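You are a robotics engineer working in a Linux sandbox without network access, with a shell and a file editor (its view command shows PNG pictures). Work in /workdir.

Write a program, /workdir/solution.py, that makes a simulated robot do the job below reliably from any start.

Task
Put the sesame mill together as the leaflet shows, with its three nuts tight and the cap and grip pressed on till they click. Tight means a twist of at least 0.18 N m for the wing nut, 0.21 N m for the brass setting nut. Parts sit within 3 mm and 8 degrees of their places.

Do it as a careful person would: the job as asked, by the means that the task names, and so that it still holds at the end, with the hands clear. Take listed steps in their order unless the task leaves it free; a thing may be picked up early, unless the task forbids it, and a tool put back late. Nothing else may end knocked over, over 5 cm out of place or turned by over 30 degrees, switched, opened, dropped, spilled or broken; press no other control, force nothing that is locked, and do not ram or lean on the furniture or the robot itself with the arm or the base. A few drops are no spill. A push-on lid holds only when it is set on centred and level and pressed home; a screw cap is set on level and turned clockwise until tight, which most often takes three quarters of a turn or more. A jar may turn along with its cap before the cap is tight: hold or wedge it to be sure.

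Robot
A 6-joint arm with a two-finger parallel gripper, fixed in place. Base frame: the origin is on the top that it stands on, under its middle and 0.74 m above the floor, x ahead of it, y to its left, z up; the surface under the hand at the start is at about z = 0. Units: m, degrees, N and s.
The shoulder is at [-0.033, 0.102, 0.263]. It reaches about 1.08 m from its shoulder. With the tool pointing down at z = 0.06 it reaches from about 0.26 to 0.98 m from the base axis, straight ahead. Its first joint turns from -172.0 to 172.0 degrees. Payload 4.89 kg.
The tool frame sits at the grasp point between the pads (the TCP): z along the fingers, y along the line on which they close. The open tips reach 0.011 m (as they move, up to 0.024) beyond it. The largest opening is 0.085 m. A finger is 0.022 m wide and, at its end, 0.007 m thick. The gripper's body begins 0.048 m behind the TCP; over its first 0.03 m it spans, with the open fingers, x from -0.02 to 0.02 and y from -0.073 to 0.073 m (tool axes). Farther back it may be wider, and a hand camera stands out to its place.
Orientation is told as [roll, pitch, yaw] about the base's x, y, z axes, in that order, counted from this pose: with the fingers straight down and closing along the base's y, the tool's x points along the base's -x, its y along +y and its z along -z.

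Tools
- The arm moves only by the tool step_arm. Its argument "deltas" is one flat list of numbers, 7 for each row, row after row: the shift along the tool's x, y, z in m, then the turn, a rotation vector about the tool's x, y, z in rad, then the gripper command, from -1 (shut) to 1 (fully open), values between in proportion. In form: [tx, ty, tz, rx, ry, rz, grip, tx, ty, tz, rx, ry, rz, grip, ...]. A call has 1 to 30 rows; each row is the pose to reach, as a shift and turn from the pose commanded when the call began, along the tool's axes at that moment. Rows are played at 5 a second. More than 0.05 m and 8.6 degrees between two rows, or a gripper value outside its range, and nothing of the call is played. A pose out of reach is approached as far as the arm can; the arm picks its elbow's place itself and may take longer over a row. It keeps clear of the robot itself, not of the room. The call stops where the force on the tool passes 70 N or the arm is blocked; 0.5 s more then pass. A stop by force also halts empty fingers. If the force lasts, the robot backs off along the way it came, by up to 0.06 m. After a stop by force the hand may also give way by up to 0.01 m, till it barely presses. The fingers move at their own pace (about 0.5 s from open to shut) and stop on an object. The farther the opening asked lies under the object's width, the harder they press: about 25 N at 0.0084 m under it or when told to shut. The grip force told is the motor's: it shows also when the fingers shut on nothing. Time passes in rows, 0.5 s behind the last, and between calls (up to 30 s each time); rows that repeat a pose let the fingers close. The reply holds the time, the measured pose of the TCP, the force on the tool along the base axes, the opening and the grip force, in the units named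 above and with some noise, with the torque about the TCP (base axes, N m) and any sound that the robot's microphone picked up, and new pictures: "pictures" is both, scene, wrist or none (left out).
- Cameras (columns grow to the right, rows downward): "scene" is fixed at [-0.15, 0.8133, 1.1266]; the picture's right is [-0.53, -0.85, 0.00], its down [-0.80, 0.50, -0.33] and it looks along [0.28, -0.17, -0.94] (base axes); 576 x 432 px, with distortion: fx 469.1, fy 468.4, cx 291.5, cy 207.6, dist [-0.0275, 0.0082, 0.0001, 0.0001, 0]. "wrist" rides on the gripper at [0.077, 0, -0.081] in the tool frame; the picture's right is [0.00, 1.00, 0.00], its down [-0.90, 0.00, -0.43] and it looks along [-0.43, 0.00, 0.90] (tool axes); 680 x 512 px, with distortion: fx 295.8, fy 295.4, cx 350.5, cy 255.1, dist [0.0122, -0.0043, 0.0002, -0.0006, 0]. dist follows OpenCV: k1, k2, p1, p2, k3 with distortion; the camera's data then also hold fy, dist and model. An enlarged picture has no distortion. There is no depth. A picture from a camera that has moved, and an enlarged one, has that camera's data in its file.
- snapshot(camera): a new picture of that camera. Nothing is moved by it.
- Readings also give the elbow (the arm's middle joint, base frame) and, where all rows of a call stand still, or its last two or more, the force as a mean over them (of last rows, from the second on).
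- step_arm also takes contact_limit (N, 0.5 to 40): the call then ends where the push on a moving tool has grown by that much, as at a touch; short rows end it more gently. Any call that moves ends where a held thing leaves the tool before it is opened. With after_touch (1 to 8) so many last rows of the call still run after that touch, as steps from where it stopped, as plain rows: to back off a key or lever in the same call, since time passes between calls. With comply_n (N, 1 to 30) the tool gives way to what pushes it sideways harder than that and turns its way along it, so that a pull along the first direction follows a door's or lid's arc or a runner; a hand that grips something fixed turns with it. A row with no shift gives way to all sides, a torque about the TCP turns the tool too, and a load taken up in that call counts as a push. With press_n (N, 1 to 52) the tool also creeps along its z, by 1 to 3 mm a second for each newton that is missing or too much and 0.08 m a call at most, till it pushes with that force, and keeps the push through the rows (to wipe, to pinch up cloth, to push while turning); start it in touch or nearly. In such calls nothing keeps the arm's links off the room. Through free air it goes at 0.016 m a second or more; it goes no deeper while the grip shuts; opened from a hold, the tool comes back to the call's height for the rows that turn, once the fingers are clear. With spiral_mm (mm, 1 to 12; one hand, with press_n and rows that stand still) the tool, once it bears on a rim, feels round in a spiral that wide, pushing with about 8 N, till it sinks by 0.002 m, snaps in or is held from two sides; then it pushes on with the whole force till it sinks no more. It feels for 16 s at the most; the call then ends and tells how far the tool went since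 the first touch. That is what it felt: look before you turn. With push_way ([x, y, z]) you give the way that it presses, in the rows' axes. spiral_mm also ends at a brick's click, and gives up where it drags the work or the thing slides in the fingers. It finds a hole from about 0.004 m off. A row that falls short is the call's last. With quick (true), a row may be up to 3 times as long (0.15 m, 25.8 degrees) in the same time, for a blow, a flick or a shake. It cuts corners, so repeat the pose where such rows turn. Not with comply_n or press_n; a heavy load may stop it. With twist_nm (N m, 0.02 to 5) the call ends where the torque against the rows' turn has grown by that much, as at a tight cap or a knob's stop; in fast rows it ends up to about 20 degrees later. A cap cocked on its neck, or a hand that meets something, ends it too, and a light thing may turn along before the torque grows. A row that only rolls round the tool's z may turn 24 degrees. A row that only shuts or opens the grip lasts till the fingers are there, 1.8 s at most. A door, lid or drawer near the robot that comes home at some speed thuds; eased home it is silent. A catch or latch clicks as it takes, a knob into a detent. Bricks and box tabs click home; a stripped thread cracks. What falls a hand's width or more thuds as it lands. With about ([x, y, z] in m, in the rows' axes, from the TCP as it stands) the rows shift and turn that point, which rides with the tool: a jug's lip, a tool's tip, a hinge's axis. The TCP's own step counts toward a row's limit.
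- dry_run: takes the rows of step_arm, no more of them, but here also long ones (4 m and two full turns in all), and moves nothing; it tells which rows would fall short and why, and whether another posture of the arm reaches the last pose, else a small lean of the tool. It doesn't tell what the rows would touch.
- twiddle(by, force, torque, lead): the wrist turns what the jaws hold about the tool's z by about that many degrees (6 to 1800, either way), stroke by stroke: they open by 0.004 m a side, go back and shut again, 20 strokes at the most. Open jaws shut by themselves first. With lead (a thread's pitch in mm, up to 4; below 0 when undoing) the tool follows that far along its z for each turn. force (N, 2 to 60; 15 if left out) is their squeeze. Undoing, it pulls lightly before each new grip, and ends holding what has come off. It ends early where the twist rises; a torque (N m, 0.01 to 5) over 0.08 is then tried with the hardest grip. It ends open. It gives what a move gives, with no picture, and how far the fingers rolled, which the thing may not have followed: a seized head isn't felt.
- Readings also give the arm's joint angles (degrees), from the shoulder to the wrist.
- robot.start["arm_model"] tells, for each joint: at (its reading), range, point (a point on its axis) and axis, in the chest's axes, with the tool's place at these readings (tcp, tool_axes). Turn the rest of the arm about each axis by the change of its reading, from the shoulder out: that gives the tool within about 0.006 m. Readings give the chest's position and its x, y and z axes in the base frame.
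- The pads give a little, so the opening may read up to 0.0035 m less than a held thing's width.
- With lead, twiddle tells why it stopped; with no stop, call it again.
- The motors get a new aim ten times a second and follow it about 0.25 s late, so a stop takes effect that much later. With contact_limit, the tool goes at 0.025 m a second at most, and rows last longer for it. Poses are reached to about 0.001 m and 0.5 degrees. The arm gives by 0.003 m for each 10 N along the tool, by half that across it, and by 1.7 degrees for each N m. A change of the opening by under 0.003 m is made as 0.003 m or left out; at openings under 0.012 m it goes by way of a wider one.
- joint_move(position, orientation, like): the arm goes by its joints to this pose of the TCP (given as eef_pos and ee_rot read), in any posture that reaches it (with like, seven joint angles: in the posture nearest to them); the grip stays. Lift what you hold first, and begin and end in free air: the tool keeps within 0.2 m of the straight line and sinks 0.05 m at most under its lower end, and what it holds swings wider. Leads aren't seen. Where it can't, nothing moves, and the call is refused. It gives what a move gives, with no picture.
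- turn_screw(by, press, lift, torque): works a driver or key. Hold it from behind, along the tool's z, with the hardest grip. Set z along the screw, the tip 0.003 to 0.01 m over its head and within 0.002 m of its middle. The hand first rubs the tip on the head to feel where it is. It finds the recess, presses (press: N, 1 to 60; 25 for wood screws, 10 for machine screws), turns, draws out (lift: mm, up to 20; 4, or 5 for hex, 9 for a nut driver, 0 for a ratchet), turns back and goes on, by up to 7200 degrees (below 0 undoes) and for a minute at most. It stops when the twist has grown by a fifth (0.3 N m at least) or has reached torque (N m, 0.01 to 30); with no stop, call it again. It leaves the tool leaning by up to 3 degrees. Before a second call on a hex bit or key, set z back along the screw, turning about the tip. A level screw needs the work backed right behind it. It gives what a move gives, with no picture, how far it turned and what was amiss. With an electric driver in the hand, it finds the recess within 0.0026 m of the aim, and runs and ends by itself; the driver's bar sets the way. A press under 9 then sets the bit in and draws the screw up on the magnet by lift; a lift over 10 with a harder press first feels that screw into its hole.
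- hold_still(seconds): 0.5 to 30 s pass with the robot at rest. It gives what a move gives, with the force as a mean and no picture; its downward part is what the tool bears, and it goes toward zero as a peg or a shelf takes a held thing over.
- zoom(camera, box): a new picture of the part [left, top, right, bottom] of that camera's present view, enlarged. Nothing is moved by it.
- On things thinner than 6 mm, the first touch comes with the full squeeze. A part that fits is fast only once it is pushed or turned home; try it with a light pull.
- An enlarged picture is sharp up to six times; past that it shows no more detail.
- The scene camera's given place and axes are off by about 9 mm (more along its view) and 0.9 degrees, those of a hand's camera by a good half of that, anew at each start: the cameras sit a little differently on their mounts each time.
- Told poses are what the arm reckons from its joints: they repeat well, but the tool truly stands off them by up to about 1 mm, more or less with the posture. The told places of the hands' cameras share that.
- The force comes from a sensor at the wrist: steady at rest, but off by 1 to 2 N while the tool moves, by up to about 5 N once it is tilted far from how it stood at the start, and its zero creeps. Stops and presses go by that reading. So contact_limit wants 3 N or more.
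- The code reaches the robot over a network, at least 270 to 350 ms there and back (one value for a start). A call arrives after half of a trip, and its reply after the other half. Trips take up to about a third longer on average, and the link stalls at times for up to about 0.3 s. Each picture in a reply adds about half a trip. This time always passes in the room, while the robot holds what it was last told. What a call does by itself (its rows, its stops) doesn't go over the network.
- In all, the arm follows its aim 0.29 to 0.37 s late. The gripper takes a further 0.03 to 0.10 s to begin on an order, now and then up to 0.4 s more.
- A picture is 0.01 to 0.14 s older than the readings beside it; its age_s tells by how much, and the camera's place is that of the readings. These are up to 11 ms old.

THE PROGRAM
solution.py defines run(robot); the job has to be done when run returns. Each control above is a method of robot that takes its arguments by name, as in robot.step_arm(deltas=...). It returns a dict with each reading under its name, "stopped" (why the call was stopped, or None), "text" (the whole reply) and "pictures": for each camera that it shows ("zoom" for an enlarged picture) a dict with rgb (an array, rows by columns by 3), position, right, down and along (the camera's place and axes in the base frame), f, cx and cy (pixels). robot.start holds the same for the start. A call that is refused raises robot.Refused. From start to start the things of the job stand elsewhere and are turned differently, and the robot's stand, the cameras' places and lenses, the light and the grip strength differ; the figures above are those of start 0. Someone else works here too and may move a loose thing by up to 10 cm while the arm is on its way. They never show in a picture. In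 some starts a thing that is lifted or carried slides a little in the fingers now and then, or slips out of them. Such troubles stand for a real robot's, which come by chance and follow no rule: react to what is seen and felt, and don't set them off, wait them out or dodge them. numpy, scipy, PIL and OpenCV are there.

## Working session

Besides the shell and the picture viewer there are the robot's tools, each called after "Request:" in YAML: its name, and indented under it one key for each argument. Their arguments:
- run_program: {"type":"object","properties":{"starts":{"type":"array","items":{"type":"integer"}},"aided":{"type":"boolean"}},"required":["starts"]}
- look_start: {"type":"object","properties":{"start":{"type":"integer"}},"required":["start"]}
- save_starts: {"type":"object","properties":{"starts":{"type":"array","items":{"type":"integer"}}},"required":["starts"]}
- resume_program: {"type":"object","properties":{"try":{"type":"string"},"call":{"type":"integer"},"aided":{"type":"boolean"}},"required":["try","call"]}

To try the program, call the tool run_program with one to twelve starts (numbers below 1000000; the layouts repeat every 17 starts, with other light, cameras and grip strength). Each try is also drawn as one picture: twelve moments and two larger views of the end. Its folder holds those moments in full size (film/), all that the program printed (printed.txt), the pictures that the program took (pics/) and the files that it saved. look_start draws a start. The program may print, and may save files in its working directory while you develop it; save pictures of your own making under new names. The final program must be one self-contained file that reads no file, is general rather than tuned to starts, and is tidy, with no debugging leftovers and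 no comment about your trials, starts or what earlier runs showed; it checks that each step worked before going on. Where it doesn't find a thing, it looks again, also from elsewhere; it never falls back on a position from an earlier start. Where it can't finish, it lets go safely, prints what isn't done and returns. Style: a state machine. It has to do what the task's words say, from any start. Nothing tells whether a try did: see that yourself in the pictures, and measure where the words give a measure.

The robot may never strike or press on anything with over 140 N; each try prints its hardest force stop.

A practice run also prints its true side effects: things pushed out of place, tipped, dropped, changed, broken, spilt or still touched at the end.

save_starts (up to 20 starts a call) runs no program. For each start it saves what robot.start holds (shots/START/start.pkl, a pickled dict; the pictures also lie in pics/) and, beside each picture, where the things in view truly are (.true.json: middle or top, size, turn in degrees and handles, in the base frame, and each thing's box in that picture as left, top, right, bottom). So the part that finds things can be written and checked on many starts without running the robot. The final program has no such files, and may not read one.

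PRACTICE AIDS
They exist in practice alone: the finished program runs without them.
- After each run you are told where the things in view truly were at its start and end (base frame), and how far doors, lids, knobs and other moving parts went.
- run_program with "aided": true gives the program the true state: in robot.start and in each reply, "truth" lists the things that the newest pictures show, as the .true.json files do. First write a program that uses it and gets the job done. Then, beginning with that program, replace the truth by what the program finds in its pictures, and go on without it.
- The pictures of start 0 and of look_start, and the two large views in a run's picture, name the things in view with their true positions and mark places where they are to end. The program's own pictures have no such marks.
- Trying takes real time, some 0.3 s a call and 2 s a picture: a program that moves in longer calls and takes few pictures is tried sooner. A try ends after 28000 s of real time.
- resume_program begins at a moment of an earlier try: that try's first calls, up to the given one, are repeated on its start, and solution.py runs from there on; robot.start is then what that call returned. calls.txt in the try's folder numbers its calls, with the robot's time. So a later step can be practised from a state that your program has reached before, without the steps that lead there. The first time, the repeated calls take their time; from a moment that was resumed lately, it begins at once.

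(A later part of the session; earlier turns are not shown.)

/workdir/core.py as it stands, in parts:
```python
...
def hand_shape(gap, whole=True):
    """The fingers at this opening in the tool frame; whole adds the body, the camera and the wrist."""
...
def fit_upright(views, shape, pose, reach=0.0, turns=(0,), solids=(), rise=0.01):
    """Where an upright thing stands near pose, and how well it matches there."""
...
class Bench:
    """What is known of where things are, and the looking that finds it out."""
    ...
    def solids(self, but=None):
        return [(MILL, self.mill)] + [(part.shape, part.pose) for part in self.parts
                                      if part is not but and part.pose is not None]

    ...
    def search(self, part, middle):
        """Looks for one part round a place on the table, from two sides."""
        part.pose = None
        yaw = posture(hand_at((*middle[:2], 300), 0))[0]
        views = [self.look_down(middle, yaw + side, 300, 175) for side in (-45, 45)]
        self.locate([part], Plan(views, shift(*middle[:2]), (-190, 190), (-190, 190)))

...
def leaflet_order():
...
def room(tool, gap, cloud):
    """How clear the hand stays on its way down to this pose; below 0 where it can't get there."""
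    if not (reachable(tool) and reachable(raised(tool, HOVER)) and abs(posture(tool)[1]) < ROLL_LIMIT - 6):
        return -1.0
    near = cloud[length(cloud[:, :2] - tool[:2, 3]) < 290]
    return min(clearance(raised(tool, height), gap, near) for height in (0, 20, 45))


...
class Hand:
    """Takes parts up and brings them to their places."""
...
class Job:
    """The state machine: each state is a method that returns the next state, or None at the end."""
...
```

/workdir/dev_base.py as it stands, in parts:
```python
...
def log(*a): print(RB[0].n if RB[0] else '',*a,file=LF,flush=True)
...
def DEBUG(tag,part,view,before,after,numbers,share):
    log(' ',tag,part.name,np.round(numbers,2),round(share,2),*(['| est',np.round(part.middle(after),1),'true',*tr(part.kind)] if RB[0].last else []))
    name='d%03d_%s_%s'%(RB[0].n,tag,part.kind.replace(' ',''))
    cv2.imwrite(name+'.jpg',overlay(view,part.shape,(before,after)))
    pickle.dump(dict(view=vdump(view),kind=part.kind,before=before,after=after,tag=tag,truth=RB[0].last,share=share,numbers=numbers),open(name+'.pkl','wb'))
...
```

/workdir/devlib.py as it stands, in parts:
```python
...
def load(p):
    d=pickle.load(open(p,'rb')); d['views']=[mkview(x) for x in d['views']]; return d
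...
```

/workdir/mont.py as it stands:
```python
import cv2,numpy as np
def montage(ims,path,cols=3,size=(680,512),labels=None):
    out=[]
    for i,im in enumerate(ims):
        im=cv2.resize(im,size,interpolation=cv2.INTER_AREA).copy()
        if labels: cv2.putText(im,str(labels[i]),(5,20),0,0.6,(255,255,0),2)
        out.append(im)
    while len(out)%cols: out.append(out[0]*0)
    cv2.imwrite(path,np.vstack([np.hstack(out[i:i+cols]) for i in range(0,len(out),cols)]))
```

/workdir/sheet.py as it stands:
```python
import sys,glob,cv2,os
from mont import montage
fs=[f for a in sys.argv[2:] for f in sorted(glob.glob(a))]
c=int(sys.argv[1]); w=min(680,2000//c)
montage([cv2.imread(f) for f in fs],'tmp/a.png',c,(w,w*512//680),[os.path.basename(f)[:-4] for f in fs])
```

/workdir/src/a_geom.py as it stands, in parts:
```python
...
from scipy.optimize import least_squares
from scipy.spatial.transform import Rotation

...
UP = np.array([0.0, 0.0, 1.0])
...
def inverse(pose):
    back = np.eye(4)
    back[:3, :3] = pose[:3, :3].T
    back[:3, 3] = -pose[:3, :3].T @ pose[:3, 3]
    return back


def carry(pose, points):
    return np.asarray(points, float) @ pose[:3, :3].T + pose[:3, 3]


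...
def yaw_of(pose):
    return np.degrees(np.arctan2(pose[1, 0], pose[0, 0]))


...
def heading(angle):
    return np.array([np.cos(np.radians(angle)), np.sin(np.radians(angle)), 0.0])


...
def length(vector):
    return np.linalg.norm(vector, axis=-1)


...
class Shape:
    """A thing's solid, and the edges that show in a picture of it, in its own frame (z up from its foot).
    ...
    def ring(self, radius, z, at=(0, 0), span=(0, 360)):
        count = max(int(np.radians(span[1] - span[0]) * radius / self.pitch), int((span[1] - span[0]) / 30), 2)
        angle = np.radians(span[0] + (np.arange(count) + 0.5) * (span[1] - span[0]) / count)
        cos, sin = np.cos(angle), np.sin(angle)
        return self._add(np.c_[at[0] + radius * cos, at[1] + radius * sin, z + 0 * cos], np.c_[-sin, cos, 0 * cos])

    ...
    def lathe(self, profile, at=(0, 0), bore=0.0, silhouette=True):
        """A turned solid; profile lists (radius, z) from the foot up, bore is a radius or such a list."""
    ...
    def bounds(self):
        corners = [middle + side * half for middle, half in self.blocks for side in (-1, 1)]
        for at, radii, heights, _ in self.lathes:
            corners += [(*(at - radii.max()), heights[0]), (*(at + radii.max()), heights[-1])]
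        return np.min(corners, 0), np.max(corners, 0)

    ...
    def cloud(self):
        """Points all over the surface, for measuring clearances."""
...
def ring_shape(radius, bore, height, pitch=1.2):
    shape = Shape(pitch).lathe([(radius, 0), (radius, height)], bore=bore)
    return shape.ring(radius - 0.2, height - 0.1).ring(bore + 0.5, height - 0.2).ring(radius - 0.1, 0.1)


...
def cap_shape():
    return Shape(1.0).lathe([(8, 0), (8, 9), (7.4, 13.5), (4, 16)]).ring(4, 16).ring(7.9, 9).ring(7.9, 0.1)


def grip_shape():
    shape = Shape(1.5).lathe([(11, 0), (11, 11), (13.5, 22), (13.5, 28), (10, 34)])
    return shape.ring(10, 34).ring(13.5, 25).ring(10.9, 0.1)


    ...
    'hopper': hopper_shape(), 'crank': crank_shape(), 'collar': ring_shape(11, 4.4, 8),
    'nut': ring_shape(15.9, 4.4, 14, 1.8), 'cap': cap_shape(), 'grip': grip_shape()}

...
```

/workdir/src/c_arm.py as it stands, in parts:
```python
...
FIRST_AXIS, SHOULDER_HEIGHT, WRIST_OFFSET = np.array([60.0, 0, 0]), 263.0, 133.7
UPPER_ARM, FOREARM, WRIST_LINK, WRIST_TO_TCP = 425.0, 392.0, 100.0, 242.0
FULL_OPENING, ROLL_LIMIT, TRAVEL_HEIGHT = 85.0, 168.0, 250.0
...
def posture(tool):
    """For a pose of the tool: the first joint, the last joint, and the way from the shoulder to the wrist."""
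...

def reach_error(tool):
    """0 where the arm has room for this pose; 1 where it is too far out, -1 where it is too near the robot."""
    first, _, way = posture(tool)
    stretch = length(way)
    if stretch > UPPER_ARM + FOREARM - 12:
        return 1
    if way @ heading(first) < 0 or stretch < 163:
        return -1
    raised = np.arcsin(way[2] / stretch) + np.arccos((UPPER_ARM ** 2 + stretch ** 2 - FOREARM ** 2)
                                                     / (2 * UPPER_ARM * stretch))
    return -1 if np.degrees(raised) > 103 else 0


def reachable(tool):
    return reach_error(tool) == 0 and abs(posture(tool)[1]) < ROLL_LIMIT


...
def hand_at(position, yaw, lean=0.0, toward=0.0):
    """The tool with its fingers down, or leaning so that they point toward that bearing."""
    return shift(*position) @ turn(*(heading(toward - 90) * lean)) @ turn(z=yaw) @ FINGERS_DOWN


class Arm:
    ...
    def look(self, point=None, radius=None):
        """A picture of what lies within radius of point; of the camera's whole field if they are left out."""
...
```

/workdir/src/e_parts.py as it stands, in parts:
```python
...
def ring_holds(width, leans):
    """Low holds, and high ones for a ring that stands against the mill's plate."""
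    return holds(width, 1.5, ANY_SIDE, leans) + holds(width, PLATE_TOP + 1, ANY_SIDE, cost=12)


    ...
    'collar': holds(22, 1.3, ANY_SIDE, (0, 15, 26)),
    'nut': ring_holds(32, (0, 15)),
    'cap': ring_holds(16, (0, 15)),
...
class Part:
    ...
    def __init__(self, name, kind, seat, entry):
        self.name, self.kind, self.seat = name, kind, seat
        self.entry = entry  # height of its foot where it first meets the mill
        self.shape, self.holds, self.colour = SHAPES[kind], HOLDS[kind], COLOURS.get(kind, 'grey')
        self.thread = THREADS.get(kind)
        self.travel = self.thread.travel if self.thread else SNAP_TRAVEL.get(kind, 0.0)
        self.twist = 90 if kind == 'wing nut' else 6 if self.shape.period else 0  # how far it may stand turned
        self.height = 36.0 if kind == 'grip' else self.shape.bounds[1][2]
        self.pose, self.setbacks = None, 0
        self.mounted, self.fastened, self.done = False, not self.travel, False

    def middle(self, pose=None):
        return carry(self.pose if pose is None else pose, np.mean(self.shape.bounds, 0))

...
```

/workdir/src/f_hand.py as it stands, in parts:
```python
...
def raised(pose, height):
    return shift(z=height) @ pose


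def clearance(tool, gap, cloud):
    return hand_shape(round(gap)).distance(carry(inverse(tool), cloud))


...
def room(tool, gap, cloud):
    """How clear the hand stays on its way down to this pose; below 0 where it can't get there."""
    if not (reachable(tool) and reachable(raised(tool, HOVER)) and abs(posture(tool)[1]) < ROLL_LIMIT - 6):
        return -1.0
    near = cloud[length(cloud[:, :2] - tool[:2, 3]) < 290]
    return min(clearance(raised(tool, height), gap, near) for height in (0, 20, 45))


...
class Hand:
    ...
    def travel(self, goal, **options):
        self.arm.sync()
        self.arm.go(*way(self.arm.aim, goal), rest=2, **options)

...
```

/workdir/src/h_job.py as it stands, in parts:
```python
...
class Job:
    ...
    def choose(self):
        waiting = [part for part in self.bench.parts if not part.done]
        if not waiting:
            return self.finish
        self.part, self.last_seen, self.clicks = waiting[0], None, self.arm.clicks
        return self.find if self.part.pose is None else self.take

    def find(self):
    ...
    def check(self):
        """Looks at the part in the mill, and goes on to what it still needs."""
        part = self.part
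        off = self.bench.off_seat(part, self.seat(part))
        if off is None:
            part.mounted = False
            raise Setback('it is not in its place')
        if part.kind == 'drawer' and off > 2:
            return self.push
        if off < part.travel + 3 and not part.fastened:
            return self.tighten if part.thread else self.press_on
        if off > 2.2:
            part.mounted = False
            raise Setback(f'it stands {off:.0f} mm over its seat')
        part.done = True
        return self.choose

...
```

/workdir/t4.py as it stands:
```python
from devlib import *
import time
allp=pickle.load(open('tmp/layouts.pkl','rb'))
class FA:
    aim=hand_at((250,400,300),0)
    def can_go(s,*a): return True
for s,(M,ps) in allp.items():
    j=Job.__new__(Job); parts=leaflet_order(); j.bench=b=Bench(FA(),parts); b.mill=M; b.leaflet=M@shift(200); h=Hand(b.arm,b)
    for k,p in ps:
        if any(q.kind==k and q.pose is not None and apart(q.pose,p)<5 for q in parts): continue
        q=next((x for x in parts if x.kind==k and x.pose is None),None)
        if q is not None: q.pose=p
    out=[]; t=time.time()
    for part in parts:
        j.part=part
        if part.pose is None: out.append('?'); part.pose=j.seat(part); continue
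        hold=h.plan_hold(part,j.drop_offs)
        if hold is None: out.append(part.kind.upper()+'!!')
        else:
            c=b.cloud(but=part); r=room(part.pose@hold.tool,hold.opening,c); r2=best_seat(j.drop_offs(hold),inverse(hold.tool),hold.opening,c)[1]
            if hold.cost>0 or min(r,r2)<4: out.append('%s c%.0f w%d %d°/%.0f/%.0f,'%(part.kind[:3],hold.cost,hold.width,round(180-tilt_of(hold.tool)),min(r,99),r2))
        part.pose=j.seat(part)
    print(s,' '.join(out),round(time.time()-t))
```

View /workdir/tmp/a.png

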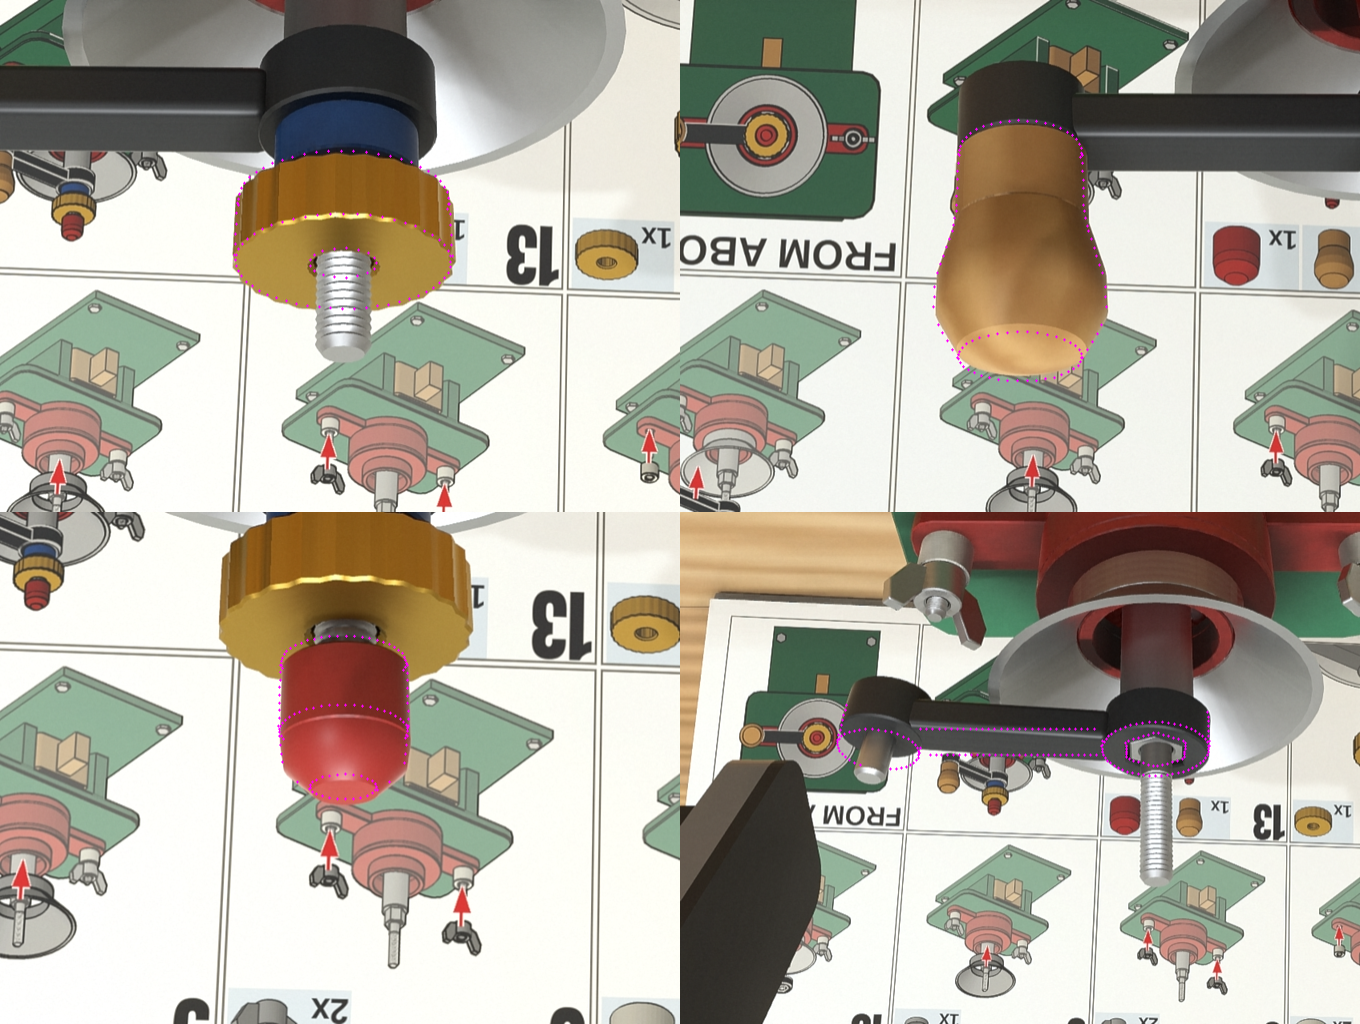

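```bash
cd /workdir; python3 - <<'E'
s=open('src/a_geom.py').read()
s=s.replace("""    return Shape(1.0).lathe([(8, 0), (8, 9), (7.4, 13.5), (4, 16)]).ring(4, 16).ring(7.9, 9).ring(7.9, 0.1)
""","""    return Shape(1.0).lathe([(8, 0), (8, 10), (7.2, 13.5), (4, 16)]).ring(4, 16).ring(7.9, 10).ring(7.9, 0.1)
""")
s=s.replace("""    shape = Shape(1.5).lathe([(11, 0), (11, 11), (13.5, 22), (13.5, 28), (10, 34)])
    return shape.ring(10, 34).ring(13.5, 25).ring(10.9, 0.1)
""","""    shape = Shape(1.5).lathe([(10.5, 0), (10.5, 13), (13.4, 23), (13.4, 28), (9.6, 35)])
    return shape.ring(9.6, 35).ring(13.4, 25).ring(10.4, 0.1)


def setting_nut_shape():
    shape = Shape(1.8).lathe([(9, 0), (9, 4)], silhouette=False).lathe([(15.9, 4), (15.9, 14)], bore=4.4)
    return shape.ring(15.7, 13.9).ring(4.9, 13.8).ring(15.8, 4.1)
""")
s=s.replace("'nut': ring_shape(15.9, 4.4, 14, 1.8)","'nut': setting_nut_shape()")
open('src/a_geom.py','w').write(s)

s=open('src/c_arm.py').read()
a=s.index("def reach_error(tool):"); b=s.index("def reachable(tool):")
s=s[:a]+'''def upper_arm_rise(way):
    """The upper arm's angle over the level, for this way from the shoulder to the wrist."""
    stretch = length(way)
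    bend = (UPPER_ARM ** 2 + stretch ** 2 - FOREARM ** 2) / (2 * UPPER_ARM * stretch)
    return np.arcsin(way[2] / stretch) + np.arccos(np.clip(bend, -1, 1))


def reach_error(tool):
    """0 where the arm has room for this pose; 1 where it is too far out, -1 where it is too near the robot."""
    first, _, way = posture(tool)
    if length(way) > UPPER_ARM + FOREARM - 12:
        return 1
    return -1 if way @ heading(first) < 0 or length(way) < 163 or np.degrees(upper_arm_rise(way)) > 103 else 0


def forearm(tool):
    """Points along the middle of the forearm and the wrist's housings, for this pose of the tool."""
    first, _, way = posture(tool)
    shoulder, rise, across = FIRST_AXIS + SHOULDER_HEIGHT * UP, upper_arm_rise(way), heading(first + 90)
    elbow, end = shoulder + UPPER_ARM * (np.cos(rise) * heading(first) + np.sin(rise) * UP), shoulder + way
    bend, wrist = end + WRIST_OFFSET * across, carry(tool, (0, 0, -WRIST_TO_TCP))
    return np.vstack([np.linspace(elbow, end, 14), np.linspace(end - 30 * across, bend, 6), np.linspace(bend, wrist, 4)])


'''+s[b:]
s=s.replace("UPPER_ARM, FOREARM, WRIST_LINK, WRIST_TO_TCP = 425.0, 392.0, 100.0, 242.0","UPPER_ARM, FOREARM, WRIST_LINK, WRIST_TO_TCP, ARM_RADIUS = 425.0, 392.0, 100.0, 242.0, 60.0")
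open('src/c_arm.py','w').write(s)

s=open('src/f_hand.py').read()
s=s.replace('''    return min(clearance(raised(tool, height), gap, near) for height in (0, 20, 45))
''','''    by_the_arm = cdist(forearm(tool), cloud[cloud[:, 2] > 45]).min() - ARM_RADIUS
    return min(by_the_arm, *(clearance(raised(tool, height), gap, near) for height in (0, 20, 45)))
''').replace('"""How clear the hand stays on its way down','"""How clear hand and arm stay on the way down')
open('src/f_hand.py','w').write(s)
s=open('src/a_geom.py').read()
s=s.replace("from scipy.spatial.transform","from scipy.spatial.distance import cdist\nfrom scipy.spatial.transform")
open('src/a_geom.py','w').write(s)

s=open('src/h_job.py').read()
s=s.replace('''        return self.find if self.part.pose is None else self.take
''','''        if self.part.kind == 'grip':
            return self.measure_crank
        return self.find if self.part.pose is None else self.take

    def measure_crank(self):
        """The crank droops till its nut is tight, so its pin is measured only now, from above."""
        bench = self.bench
        crank = next(part for part in bench.parts if part.kind == 'crank')
        seat, yaw = bench.mill @ crank.seat, yaw_of(bench.mill)
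        self.hand.travel(hand_at(carry(bench.mill, (0, -45, 235)), yaw), opening=FULL_OPENING)
        view = self.arm.look(crank.middle(seat), crank.radius + 8)
        pose, share = fit_upright([view], crank.shape, seat, 1, range(-30, 31, 2), bench.solids(but=crank))
        DEBUG('crank', crank, view, seat, pose, np.r_[(pose - seat)[:3, 3], yaw_of(inverse(seat) @ pose)], share)
        if share > 0.4:
            crank.pose = pose
        return self.find if self.part.pose is None else self.take
''')
s=s.replace("if off > 2.2:","if off > 3:")
open('src/h_job.py','w').write(s)
s=open('src/e_parts.py').read()
s=s.replace("        self.height = 36.0 if kind == 'grip' else self.shape.bounds[1][2]\n","        self.height = self.shape.bounds[1][2]\n")
s=s.replace("'nut': ring_holds(32, (0, 15))","'nut': ring_holds(32, (0, 15))")
open('src/e_parts.py','w').write(s)
E
./build.sh dev_base.py; sed -i 's/M@shift(200)/M@shift(110)/' t4.py; python3 t4.py | sed 's/spa[^,]*,//g; s/col[^,]*,//g'
```

```text
0 bus c0 w16 26°/16/3, hou c0 w44 26°/1/10,   cra c3 w28 15°/11/12,  16
1 bus c0 w16 26°/16/3, dis c0 w56 26°/10/3,    16
2 dra c6 w4 0°/36/8, bus c0 w16 26°/9/3, dis c0 w56 26°/46/3, run c0 w20 0°/58/4,   win c3 w14 15°/7/8,  16
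3 dra c6 w4 0°/39/8, bus c0 w16 26°/28/3,   win c0 w14 0°/1/10, CRANK!!  16
4 dra c6 w4 0°/18/8, bus c0 w16 26°/29/3,   win c3 w14 15°/5/8, cra c11 w14 15°/3/9,  18
5 dra c8 w4 0°/11/8, bus c0 w16 26°/15/3, dis c0 w56 26°/27/3,    17
6 dra c6 w4 0°/13/8, bus c0 w16 26°/30/3,   CRANK!!  18
7 bus c0 w16 26°/9/3,   CRANK!!  19
8 dra c6 w4 0°/13/8, bus c0 w16 26°/12/3,    nut c12 w32 0°/2/18, 17
9 bus c0 w16 26°/27/3, dis c0 w56 26°/13/3,    18
10 dra c6 w4 0°/22/8, BUSH!! dis c0 w56 26°/28/3,    16
11 dra c6 w4 0°/27/8, bus c0 w16 26°/18/3, run c0 w20 0°/94/4,   CRANK!!  nut c12 w32 0°/2/18, 18
12 dra c2 w52 0°/14/7, bus c0 w16 26°/12/3, dis c0 w56 26°/45/3,    17
13 dra c6 w4 0°/19/8, bus c0 w16 26°/12/3, dis c0 w56 26°/39/3,    17
14 bus c0 w16 26°/4/3,    17
15 dra c6 w4 0°/4/8, bus c0 w16 26°/17/3,   win c12 w34 0°/12/11,  18
16 dra c8 w4 0°/2/8, bus c0 w16 26°/9/3, dis c0 w56 26°/60/3, run c0 w20 0°/84/4,   win c3 w14 15°/20/10,  gri c0 w27 0°/2/16, 17
```

Request:
run_program:
  starts: [10,15,11,8]
  aided: true

```text
start 10: the program ran to its end; ended at 1389 s after 526 calls; force stops 0; side effects: none; picture: runs/024_start10/film.png
truly, at the start (base frame, m): meal drawer middle [0.26, 0.48, 0.017], turned -126.0 degrees; short brass bush middle [0.187, 0.674, 0.007], turned -58.0 degrees; lower grinding disc middle [0.154, 0.909, 0.006], turned -71.0 degrees; mill runner middle [0.057, 0.783, 0.033], turned -79.0 degrees; mill housing middle [0.359, 0.93, 0.022], turned -98.0 degrees; white spacer middle [0.147, 0.228, 0.006], turned -113.0 degrees; white spacer middle [0.362, 0.236, 0.006], turned -128.0 degrees; steel hopper middle [0.364, 0.649, 0.016], turned -59.0 degrees; mill crank middle [0.352, 0.311, 0.012], turned -91.0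 degrees; blue collar middle [0.168, 0.386, 0.004], turned -55.0 degrees; wing nut middle [0.302, 0.344, 0.01], turned -116.0 degrees; wing nut middle [0.186, 0.307, 0.01], turned -83.0 degrees; crank grip middle [0.102, 0.355, 0.018], turned -85.0 degrees; brass setting nut middle [0.153, 0.511, 0.007], turned -69.0 degrees; axle cap middle [0.033, 0.422, 0.008], turned -82.0 degrees; mill leaflet middle [0.55, 0.641, 0.133], turned -88.0 degrees
truly, at the end (base frame, m): meal drawer middle [0.239, 0.6, 0.025], turned -90.0 degrees; mill runner middle [0.25, 0.6, 0.1], turned -90.0 degrees; mill housing middle [0.251, 0.6, 0.076], turned 90.0 degrees; white spacer middle [0.25, 0.536, 0.068], turned 172.0 degrees; white spacer middle [0.25, 0.663, 0.068], turned 68.0 degrees; steel hopper middle [0.251, 0.6, 0.102], turned -28.0 degrees; mill crank middle [0.25, 0.566, 0.134], turned -91.0 degrees; blue collar middle [0.25, 0.6, 0.138], turned -72.0 degrees; wing nut middle [0.25, 0.536, 0.083], turned -137.0 degrees; wing nut middle [0.25, 0.664, 0.083], turned -136.0 degrees; crank grip middle [0.249, 0.528, 0.152], turned -85.0 degrees; brass setting nut middle [0.25, 0.6, 0.149], turned -61.0 degrees; axle cap middle [0.25, 0.6, 0.168], turned -97.0 degrees
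The mill is together.

start 15: the program ran to its end; ended at 1460 s after 539 calls; force stops 0; side effects: none; picture: runs/024_start15/film.png
truly, at the start (base frame, m): meal drawer middle [0.241, 0.491, 0.017], turned -90.0 degrees; short brass bush middle [0.07, 0.613, 0.007], turned -60.0 degrees; lower grinding disc middle [0.109, 0.81, 0.006], turned -83.0 degrees; mill runner middle [0.092, 0.681, 0.033], turned -84.0 degrees; mill housing middle [0.306, 0.925, 0.022], turned -104.0 degrees; white spacer middle [0.08, 0.344, 0.006], turned -101.0 degrees; white spacer middle [0.37, 0.238, 0.006], turned -105.0 degrees; steel hopper middle [0.302, 0.747, 0.016], turned -69.0 degrees; mill crank middle [0.256, 0.32, 0.012], turned -79.0 degrees; blue collar middle [0.166, 0.367, 0.004], turned -100.0 degrees; wing nut middle [0.329, 0.462, 0.01], turned -101.0 degrees; wing nut middle [0.34, 0.314, 0.01], turned -85.0 degrees; crank grip middle [0.043, 0.515, 0.018], turned -62.0 degrees; brass setting nut middle [0.141, 0.509, 0.007], turned -100.0 degrees; axle cap middle [0.122, 0.384, 0.008], turned -122.0 degrees; forming tube middle [0.303, 0.052, 0.017], turned -90.0 degrees
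truly, at the end (base frame, m): meal drawer middle [0.238, 0.6, 0.025], turned -90.0 degrees; mill runner middle [0.25, 0.6, 0.1], turned -91.0 degrees; mill housing middle [0.25, 0.6, 0.076], turned 90.0 degrees; white spacer middle [0.25, 0.664, 0.068], turned 108.0 degrees; white spacer middle [0.25, 0.536, 0.068], turned -30.0 degrees; steel hopper middle [0.25, 0.6, 0.102], turned -70.0 degrees; mill crank middle [0.249, 0.566, 0.134], turned -92.0 degrees; blue collar middle [0.25, 0.6, 0.138], turned -88.0 degrees; wing nut middle [0.25, 0.536, 0.083], turned -140.0 degrees; wing nut middle [0.25, 0.664, 0.083], turned -140.0 degrees; crank grip middle [0.248, 0.528, 0.152], turned -77.0 degrees; brass setting nut middle [0.25, 0.6, 0.149], turned -71.0 degrees; axle cap middle [0.25, 0.6, 0.168], turned -123.0 degrees; mill leaflet middle [0.484, 0.669, 0.133], turned -93.0 degrees
The mill is together.

start 11: the program ran to its end; ended at 1208 s after 459 calls; force stops 0; side effects: none; picture: runs/024_start11/film.png
truly, at the start (base frame, m): meal drawer middle [0.26, 0.453, 0.017], turned -94.0 degrees; short brass bush middle [0.174, 0.787, 0.007], turned -81.0 degrees; lower grinding disc middle [0.064, 0.907, 0.006], turned -117.0 degrees; mill runner middle [0.061, 0.798, 0.033], turned -111.0 degrees; mill housing middle [0.188, 0.922, 0.022], turned -97.0 degrees; white spacer middle [0.207, 0.308, 0.006], turned -80.0 degrees; white spacer middle [0.405, 0.277, 0.006], turned -64.0 degrees; steel hopper middle [0.28, 0.736, 0.016], turned -123.0 degrees; mill crank middle [0.358, 0.44, 0.012], turned -96.0 degrees; blue collar middle [0.016, 0.372, 0.004], turned -105.0 degrees; wing nut middle [0.255, 0.337, 0.01],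 turned -120.0 degrees; wing nut middle [0.297, 0.375, 0.01], turned -100.0 degrees; crank grip middle [0.184, 0.387, 0.018], turned -105.0 degrees; brass setting nut middle [0.175, 0.524, 0.007], turned -107.0 degrees; axle cap middle [0.102, 0.384, 0.008], turned -60.0 degrees
truly, at the end (base frame, m): meal drawer middle [0.239, 0.599, 0.025], turned -90.0 degrees; mill runner middle [0.25, 0.6, 0.1], turned -150.0 degrees; mill housing middle [0.25, 0.6, 0.076], turned -91.0 degrees; white spacer middle [0.25, 0.535, 0.068], turned 12.0 degrees; steel hopper middle [0.25, 0.6, 0.102], turned -123.0 degrees; mill crank middle [0.25, 0.565, 0.132], turned -90.0 degrees; blue collar middle [0.25, 0.6, 0.139], turned -135.0 degrees; wing nut middle [0.25, 0.664, 0.083], turned -137.0 degrees; wing nut middle [0.25, 0.536, 0.083], turned -138.0 degrees; crank grip middle [0.184, 0.387, 0.018], turned -105.0 degrees; brass setting nut middle [0.175, 0.524, 0.007], turned -107.0 degrees; axle cap middle [0.102, 0.384, 0.008], turned -60.0 degrees
brass setting nut: the fingers have no room round it
brass setting nut: the fingers have no room round it
brass setting nut: the fingers have no room round it
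brass setting nut: the fingers have no room round it
brass setting nut: the fingers have no room round it
brass setting nut: the fingers have no room round it
brass setting nut: the fingers have no room round it
brass setting nut: the fingers have no room round it
brass setting nut: the fingers have no room round it
Not done: brass setting nut, axle cap, crank grip

start 8: the program ran to its end; ended at 1476 s after 554 calls; force stops 0; side effects: none; picture: runs/024_start8/film.png
truly, at the start (base frame, m): meal drawer middle [0.57, 0.114, 0.017], turned -120.0 degrees; short brass bush middle [0.6, 0.432, 0.007], turned -151.0 degrees; lower grinding disc middle [0.714, 0.589, 0.006], turned -149.0 degrees; mill runner middle [0.619, 0.51, 0.033], turned -148.0 degrees; mill housing middle [0.859, 0.486, 0.022], turned -108.0 degrees; white spacer middle [0.373, 0.022, 0.006], turned -102.0 degrees; white spacer middle [0.407, -0.055, 0.006], turned -97.0 degrees; steel hopper middle [0.688, 0.33, 0.016], turned -121.0 degrees; mill crank middle [0.449, 0.012, 0.012], turned -118.0 degrees; blue collar middle [0.342, 0.057, 0.004], turned -129.0 degrees; wing nut middle [0.449, 0.159, 0.01], turned -152.0 degrees; wing nut middle [0.431, 0.097, 0.01], turned -166.0 degrees; crank grip middle [0.338, 0.241, 0.018], turned -121.0 degrees; brass setting nut middle [0.489, 0.24, 0.007], turned -167.0 degrees; axle cap middle [0.381, 0.076, 0.008], turned -121.0 degrees
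truly, at the end (base frame, m): meal drawer middle [0.593, 0.256, 0.025], turned -135.0 degrees; mill runner middle [0.601, 0.248, 0.1], turned 165.0 degrees; mill housing middle [0.601, 0.248, 0.076], turned 45.0 degrees; white spacer middle [0.647, 0.293, 0.068], turned 138.0 degrees; white spacer middle [0.555, 0.202, 0.068], turned 38.0 degrees; steel hopper middle [0.602, 0.247, 0.102], turned -122.0 degrees; mill crank middle [0.577, 0.224, 0.134], turned -136.0 degrees; blue collar middle [0.601, 0.248, 0.138], turned -131.0 degrees; wing nut middle [0.556, 0.202, 0.083], turned 174.0 degrees; wing nut middle [0.646, 0.293, 0.083], turned 177.0 degrees; crank grip middle [0.55, 0.198, 0.152], turned -121.0 degrees; brass setting nut middle [0.601, 0.247, 0.149], turned 26.0 degrees; axle cap middle [0.601, 0.247, 0.168], turned -91.0 degrees; mill leaflet middle [0.742, -0.017, 0.133], turned -143.0 degrees
hopper: the hopper has moved in the fingers
The mill is together.
```

```bash
cd /workdir; cat > rep.py <<'E'
"""compact report of runs: python3 rep.py runs/024_*"""
import sys,re,os,glob
for r in sys.argv[1:]:
    L=open(r+'/log.txt').read().split('\n'); st=sorted(glob.glob(r+'/st/*.pkl'),key=os.path.getmtime)
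    print('==',r,'real %.0f min'%((os.path.getmtime(st[-1])-os.path.getmtime(st[0]))/60))
    rows={}
    for l in L:
        m=re.match(r'(\d+)\s+(confirm|inspect|seated|crank) (.*?) \[(.*?)\] ([\d.]+)',l)
        if m:
            n=[float(x) for x in m[4].split()]; sh=float(m[5]); tag=m[2]
            odd=sh<.58 or (tag=='confirm' and max(abs(n[0]),abs(n[1]))>1.6) or (tag=='inspect' and (abs(n[0])>.85 or abs(n[1])>.7 or abs(n[3])>2)) or (tag=='seated' and abs(n[2])>1.8 and not('nut' in m[3] and 5<n[2]<9.2)) or tag=='crank'
            if odd: print(' ',l[:190])
        elif re.match(r'\d+\s+found',l):
            m=re.search(r' ([\d.]+)/([\d.]+)\[',l)
            if not m or float(m[2])<.64: print(' ',l[:120])
        elif 'tighten' in l and 'STATE' not in l:
            v=[float(x) for x in l[l.index('[')+1:l.index(']')].split()]; print(' ',l[:l.index('[')],len(v),'steps, first peak %.2f, last %.2f'%(max(v[:8]),v[-1]),l[l.index(']')+1:])
        elif 'STATE' in l:
            if re.search('recover|give_up|STATE find ',l): print(' ',l)
        elif l.strip() and not re.search('heard: snap$|the tool went since|sank and bears',l) or 'spiral' in l: print(' ',l[:200])
E
python3 rep.py runs/024_*
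```

```text
== runs/024_start10 real 26 min
  40   confirm drawer [ 0.25  0.04 -0.  ] 0.53 | est [259.9 480.4  17. ] true [260 480  17] t0 y-126.0 z[0.0, 0.034]
  45   inspect drawer [-0.61 -0.55  0.27  0.43 -0.18] 0.57 | est [131.5 599.5  44.9] true [132 600  45] t0 y-90.0 z[0.027, 0.062]
  154   spiral second spacer -0.3 ['the tool went since the first touch: [-0.0002, -0.0011, -0.0005]', 'stopped in row 2: it sank and bears again, or is held from two sides; the commanded pose is now th
  252   tighten first wing nut 12 74.1  7 steps, first peak 0.34, last 0.34  14.0
  351   tighten second wing nut 12 74.3  10 steps, first peak 0.22, last 0.35  13.700000000000001
  363   inspect hopper [-0.93 -0.78  0.14 -0.14  0.  ] 0.91 | est [250.2 599.3 188.9] true [250 599 189] t0 y-29.0 z[0.173, 0.205]
  386   seated crank [-0.02  0.16  1.17 -5.7 ] 0.55 | est [247.4 566.3 135.2] true [250 565 132] t4 y-89.0 z[0.117, 0.148]
  469   tighten brass setting nut 7 142.7  7 steps, first peak 0.34, last 0.34  31.3
  489   seated axle cap [-0.02 -0.19  2.01 -0.  ] 0.94 | est [250.5 600.1 170. ] true [250 600 169] t0 y-97.0 z[0.161, 0.177]
  497   press axle cap 19 1 175.8
  503   crank crank [ 0.95 -0.1   0.   -1.3 ] 0.74 | est [250.7 565.9 134. ] true [250 566 134] t0 y-91.0 z[0.122, 0.146]
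  511   inspect crank grip [ 0.2  -0.07  0.16 -0.63  0.  ] 0.57 | est [249.1 528.8 168.9] true [249 529 169] t0 y-85.0 z[0.151, 0.187]
  522   press crank grip 8 1 170.0
== runs/024_start11 real 21 min
  36   found second spacer 0.53/0.62[207. 307.] 0.10/0.41[537. 930.]
  40   confirm drawer [-0.08 -0.09  0.  ] 0.55 | est [259.7 452.   17. ] true [260 453  17] t0 y-94.0 z[0.0, 0.034]
  45   inspect drawer [-0.03  0.03  0.29  0.03  0.49] 0.47 | est [132.2 598.7  45.4] true [132 599  45] t0 y-90.0 z[0.028, 0.062]
  243   tighten first wing nut 12 74.1  6 steps, first peak 0.32, last 0.32  13.700000000000001
  341   tighten second wing nut 12 74.5  9 steps, first peak 0.30, last 0.33  13.700000000000001
  376   seated crank [ 0.03 -0.01  0.99 -4.87] 0.47 | est [247.8 564.6 135. ] true [250 565 132] t4 y-90.0 z[0.117, 0.148]
  391 STATE recover brass setting nut t=1075
  395 STATE find brass setting nut t=1083
  399 STATE recover brass setting nut t=1089
  403 STATE find brass setting nut t=1098
  407 STATE recover brass setting nut t=1105
  411 STATE find brass setting nut t=1114
  415 STATE recover brass setting nut t=1121
  419 STATE find brass setting nut t=1129
  423 STATE recover brass setting nut t=1136
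  427 STATE find brass setting nut t=1145
  431 STATE recover brass setting nut t=1152
  435 STATE find brass setting nut t=1160
  439 STATE recover brass setting nut t=1168
  443 STATE find brass setting nut t=1176
  447 STATE recover brass setting nut t=1183
  451 STATE find brass setting nut t=1192
  455 STATE give_up brass setting nut t=1199
== runs/024_start15 real 28 min
  40   confirm drawer [-0.25  0.14  0.  ] 0.54 | est [240.2 491.1  17. ] true [241 491  17] t0 y-90.0 z[0.0, 0.034]
  45   inspect drawer [-0.53  0.02  0.39  0.24  0.37] 0.52 | est [131.5 599.9  45.2] true [133 599  45] t0 y-90.0 z[0.028, 0.062]
  160   spiral second spacer -0.1 ['the tool went since the first touch: [0.0, -0.001, -0.0002]', 'stopped in row 2: it sank and bears again, or is held from two sides; the commanded pose is now the mea
  263   tighten first wing nut 12 74.3  10 steps, first peak 0.26, last 0.35  13.5
  361   tighten second wing nut 12 74.4  10 steps, first peak 0.24, last 0.31  13.5
  392   spiral crank -0.8 ['the tool went since the first touch: [-0.0008, 0.0007, -0.0005]', 'stopped in row 2: it sank and bears again, or is held from two sides; the commanded pose is now the measure
  398   seated crank [ 0.02 -0.02  1.38 -4.62] 0.56 | est [246.9 565.8 135.4] true [250 565 132] t4 y-90.0 z[0.117, 0.148]
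  484   tighten brass setting nut 7 142.5  10 steps, first peak 0.27, last 0.37  30.700000000000003
  503   seated axle cap [ 0.01  0.26  1.94 -0.  ] 0.96 | est [249.7 600.2 169.9] true [250 600 169] t0 y-123.0 z[0.161, 0.177]
  508   press axle cap 12 1 176.0
  514   crank crank [ 1.03  0.45  0.   -2.04] 0.69 | est [249.6 566.2 134. ] true [249 566 134] t0 y-92.0 z[0.122, 0.146]
  517   confirm crank grip [ 0.19 -0.07  0.  ] 0.56 | est [ 42.6 514.9  17.5] true [ 43 515  18] t0 y-62.0 z[0.0, 0.036]
  529   seated crank grip [-0.1   0.11  1.11  0.  ] 0.57 | est [247.1 528.1 152.6] true [248 528 153] t0 y-77.0 z[0.135, 0.171]
  535   press crank grip 12 1 170.0
== runs/024_start8 real 28 min
  251   tighten first wing nut 12 74.0  8 steps, first peak 0.38, last 0.38  14.0
  349   tighten second wing nut 12 74.0  8 steps, first peak 0.32, last 0.32  13.6
  362   inspect hopper [-1.35  0.71  0.16 -0.89 -0.  ] 0.87 | est [599.8 247.7 189.1] true [600 248 189] t1 y-121.0 z[0.172, 0.206]
  362 STATE recover hopper t=1001
  369 STATE find hopper t=1017
  401   spiral crank 2.8 ['the tool went since the first touch: [-0.0005, -0.0006, -0.0066]', 'stopped in row 2: it sank and bears again, or is held from two sides; the commanded pose is now the measure
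  407   seated crank [ 0.08  0.09  1.02 -4.47] 0.51 | est [575.3 225.3 135. ] true [577 223 132] t4 y-135.0 z[0.117, 0.148]
  496   tighten brass setting nut 7 142.2  12 steps, first peak 0.31, last 0.41  31.2
  524   press axle cap 18 1 175.6
  530   crank crank [ 0.71 -0.33  0.   -1.04] 0.72 | est [577.3 223.4 134. ] true [577 224 134] t0 y-136.0 z[0.122, 0.146]
  538   inspect crank grip [-0.03  0.08  0.17 -0.7  -0.  ] 0.5 | est [548.9 197.6 168.6] true [550 198 169] t0 y-121.0 z[0.151, 0.187]
  546   seated crank grip [ 0.15  0.27  0.79 -0.  ] 0.53 | est [549.6 197.8 152.3] true [550 197 153] t0 y-121.0 z[0.135, 0.171]
  550   press crank grip 8 1 169.9
```

```bash
cd /workdir; cat >> devlib.py <<'E'
class FA:
    aim=hand_at((250,400,300),0)
    def can_go(s,*a): return True
def job_at(run,n):
    d=pickle.load(open('/workdir/runs/%s/st/%d.pkl'%(run,n),'rb'))
    j=Job.__new__(Job); j.arm=FA(); j.bench=Bench(j.arm,leaflet_order()); vars(j.bench).update(d['bench']); j.hand=Hand(j.arm,j.bench)
    for p,v in zip(j.bench.parts,d['parts']): vars(p).update(v)
    j.part=j.bench.parts[d['part']]; return j
E
cat > t9.py <<'E'
from devlib import *
j=job_at('024_start11',391); p=j.part; M=j.bench.mill; print(M[:3,3],(inverse(M)@p.pose)[:3,3]); c=j.bench.cloud(but=p)
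r=sorted([(room(p.pose@h.tool,h.opening,c),h.cost,round(yaw_of(inverse(M)@p.pose@h.tool))) for h in p.holds],reverse=True)[:5]; print(np.round(r,1))
E
python3 t9.py; python3 sheet.py 4 'runs/024_start1[015]/d04[05]*drawer.jpg' 'runs/024_start15/d517*.jpg' 'runs/024_start8/d538*.jpg'
```

```text
[250.69 598.73  -0.  ] [-75.37 -76.97   0.  ]
[[  -0.4   12.  -135. ]
 [  -0.5   12.  -150. ]
 [  -1.    12.    75. ]
 [  -1.    12.    60. ]
 [  -1.     3.    75. ]]
```

View /workdir/tmp/a.png

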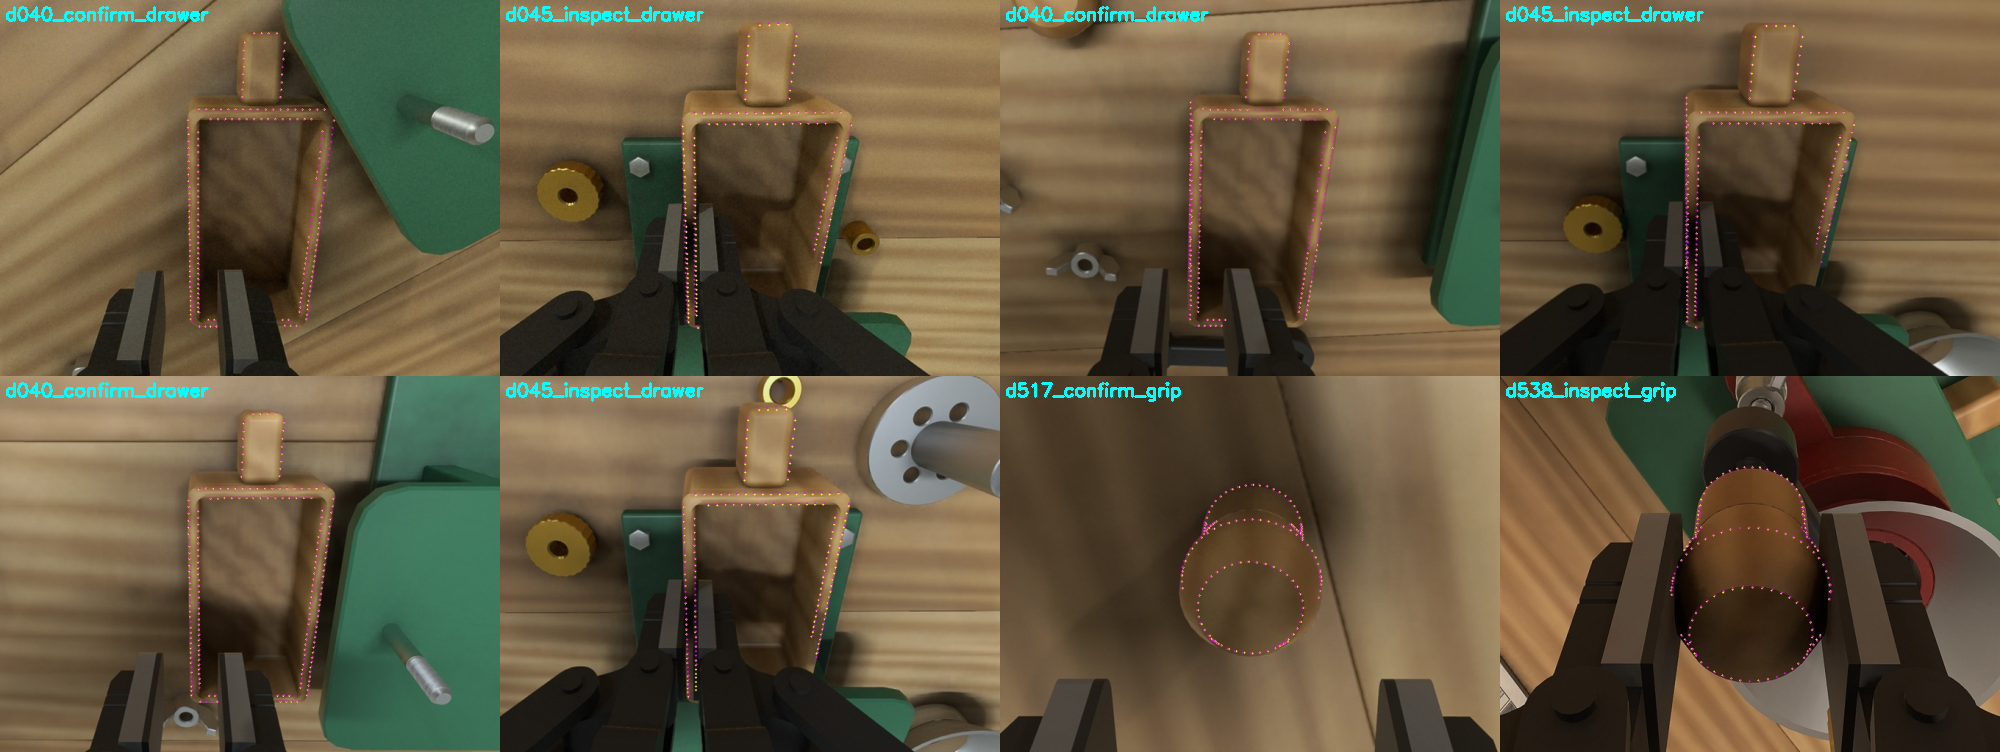

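```bash
cd /workdir; cat > t9.py <<'E'
from devlib import *
j=job_at('024_start11',391); p=j.part; M=j.bench.mill; c=j.bench.cloud(but=p)
for h in p.holds:
    T=p.pose@h.tool; y=round(yaw_of(inverse(M)@T))
    if h.cost==12 and (abs(y)>140):
        L=carry(inverse(T),c); best=(99,)
        for i,(m,hf) in enumerate(hand_shape(round(h.opening)).blocks):
            out=np.abs(L-m)-hf; d=length(np.maximum(out,0))+np.minimum(out.max(1),0)
            best=min(best,(round(d.min(),1),i,tuple(np.round(carry(inverse(M),c[d.argmin()])))))
        print(y,round(room(T,h.opening,c),1),round(posture(T)[1]),best)
E
python3 t9.py
```

```text
150 -7.7 93 (np.float64(-7.7), 7, (np.float64(-50.0), np.float64(-53.0), np.float64(54.0)))
165 -4.8 78 (np.float64(-4.8), 7, (np.float64(-50.0), np.float64(-35.0), np.float64(54.0)))
-180 -2.6 63 (np.float64(-2.6), 11, (np.float64(-16.0), np.float64(-72.0), np.float64(135.0)))
-165 -2.6 48 (np.float64(-2.6), 11, (np.float64(-16.0), np.float64(-72.0), np.float64(135.0)))
-150 -0.5 33 (np.float64(-0.5), 11, (np.float64(-12.0), np.float64(-63.0), np.float64(135.0)))
```

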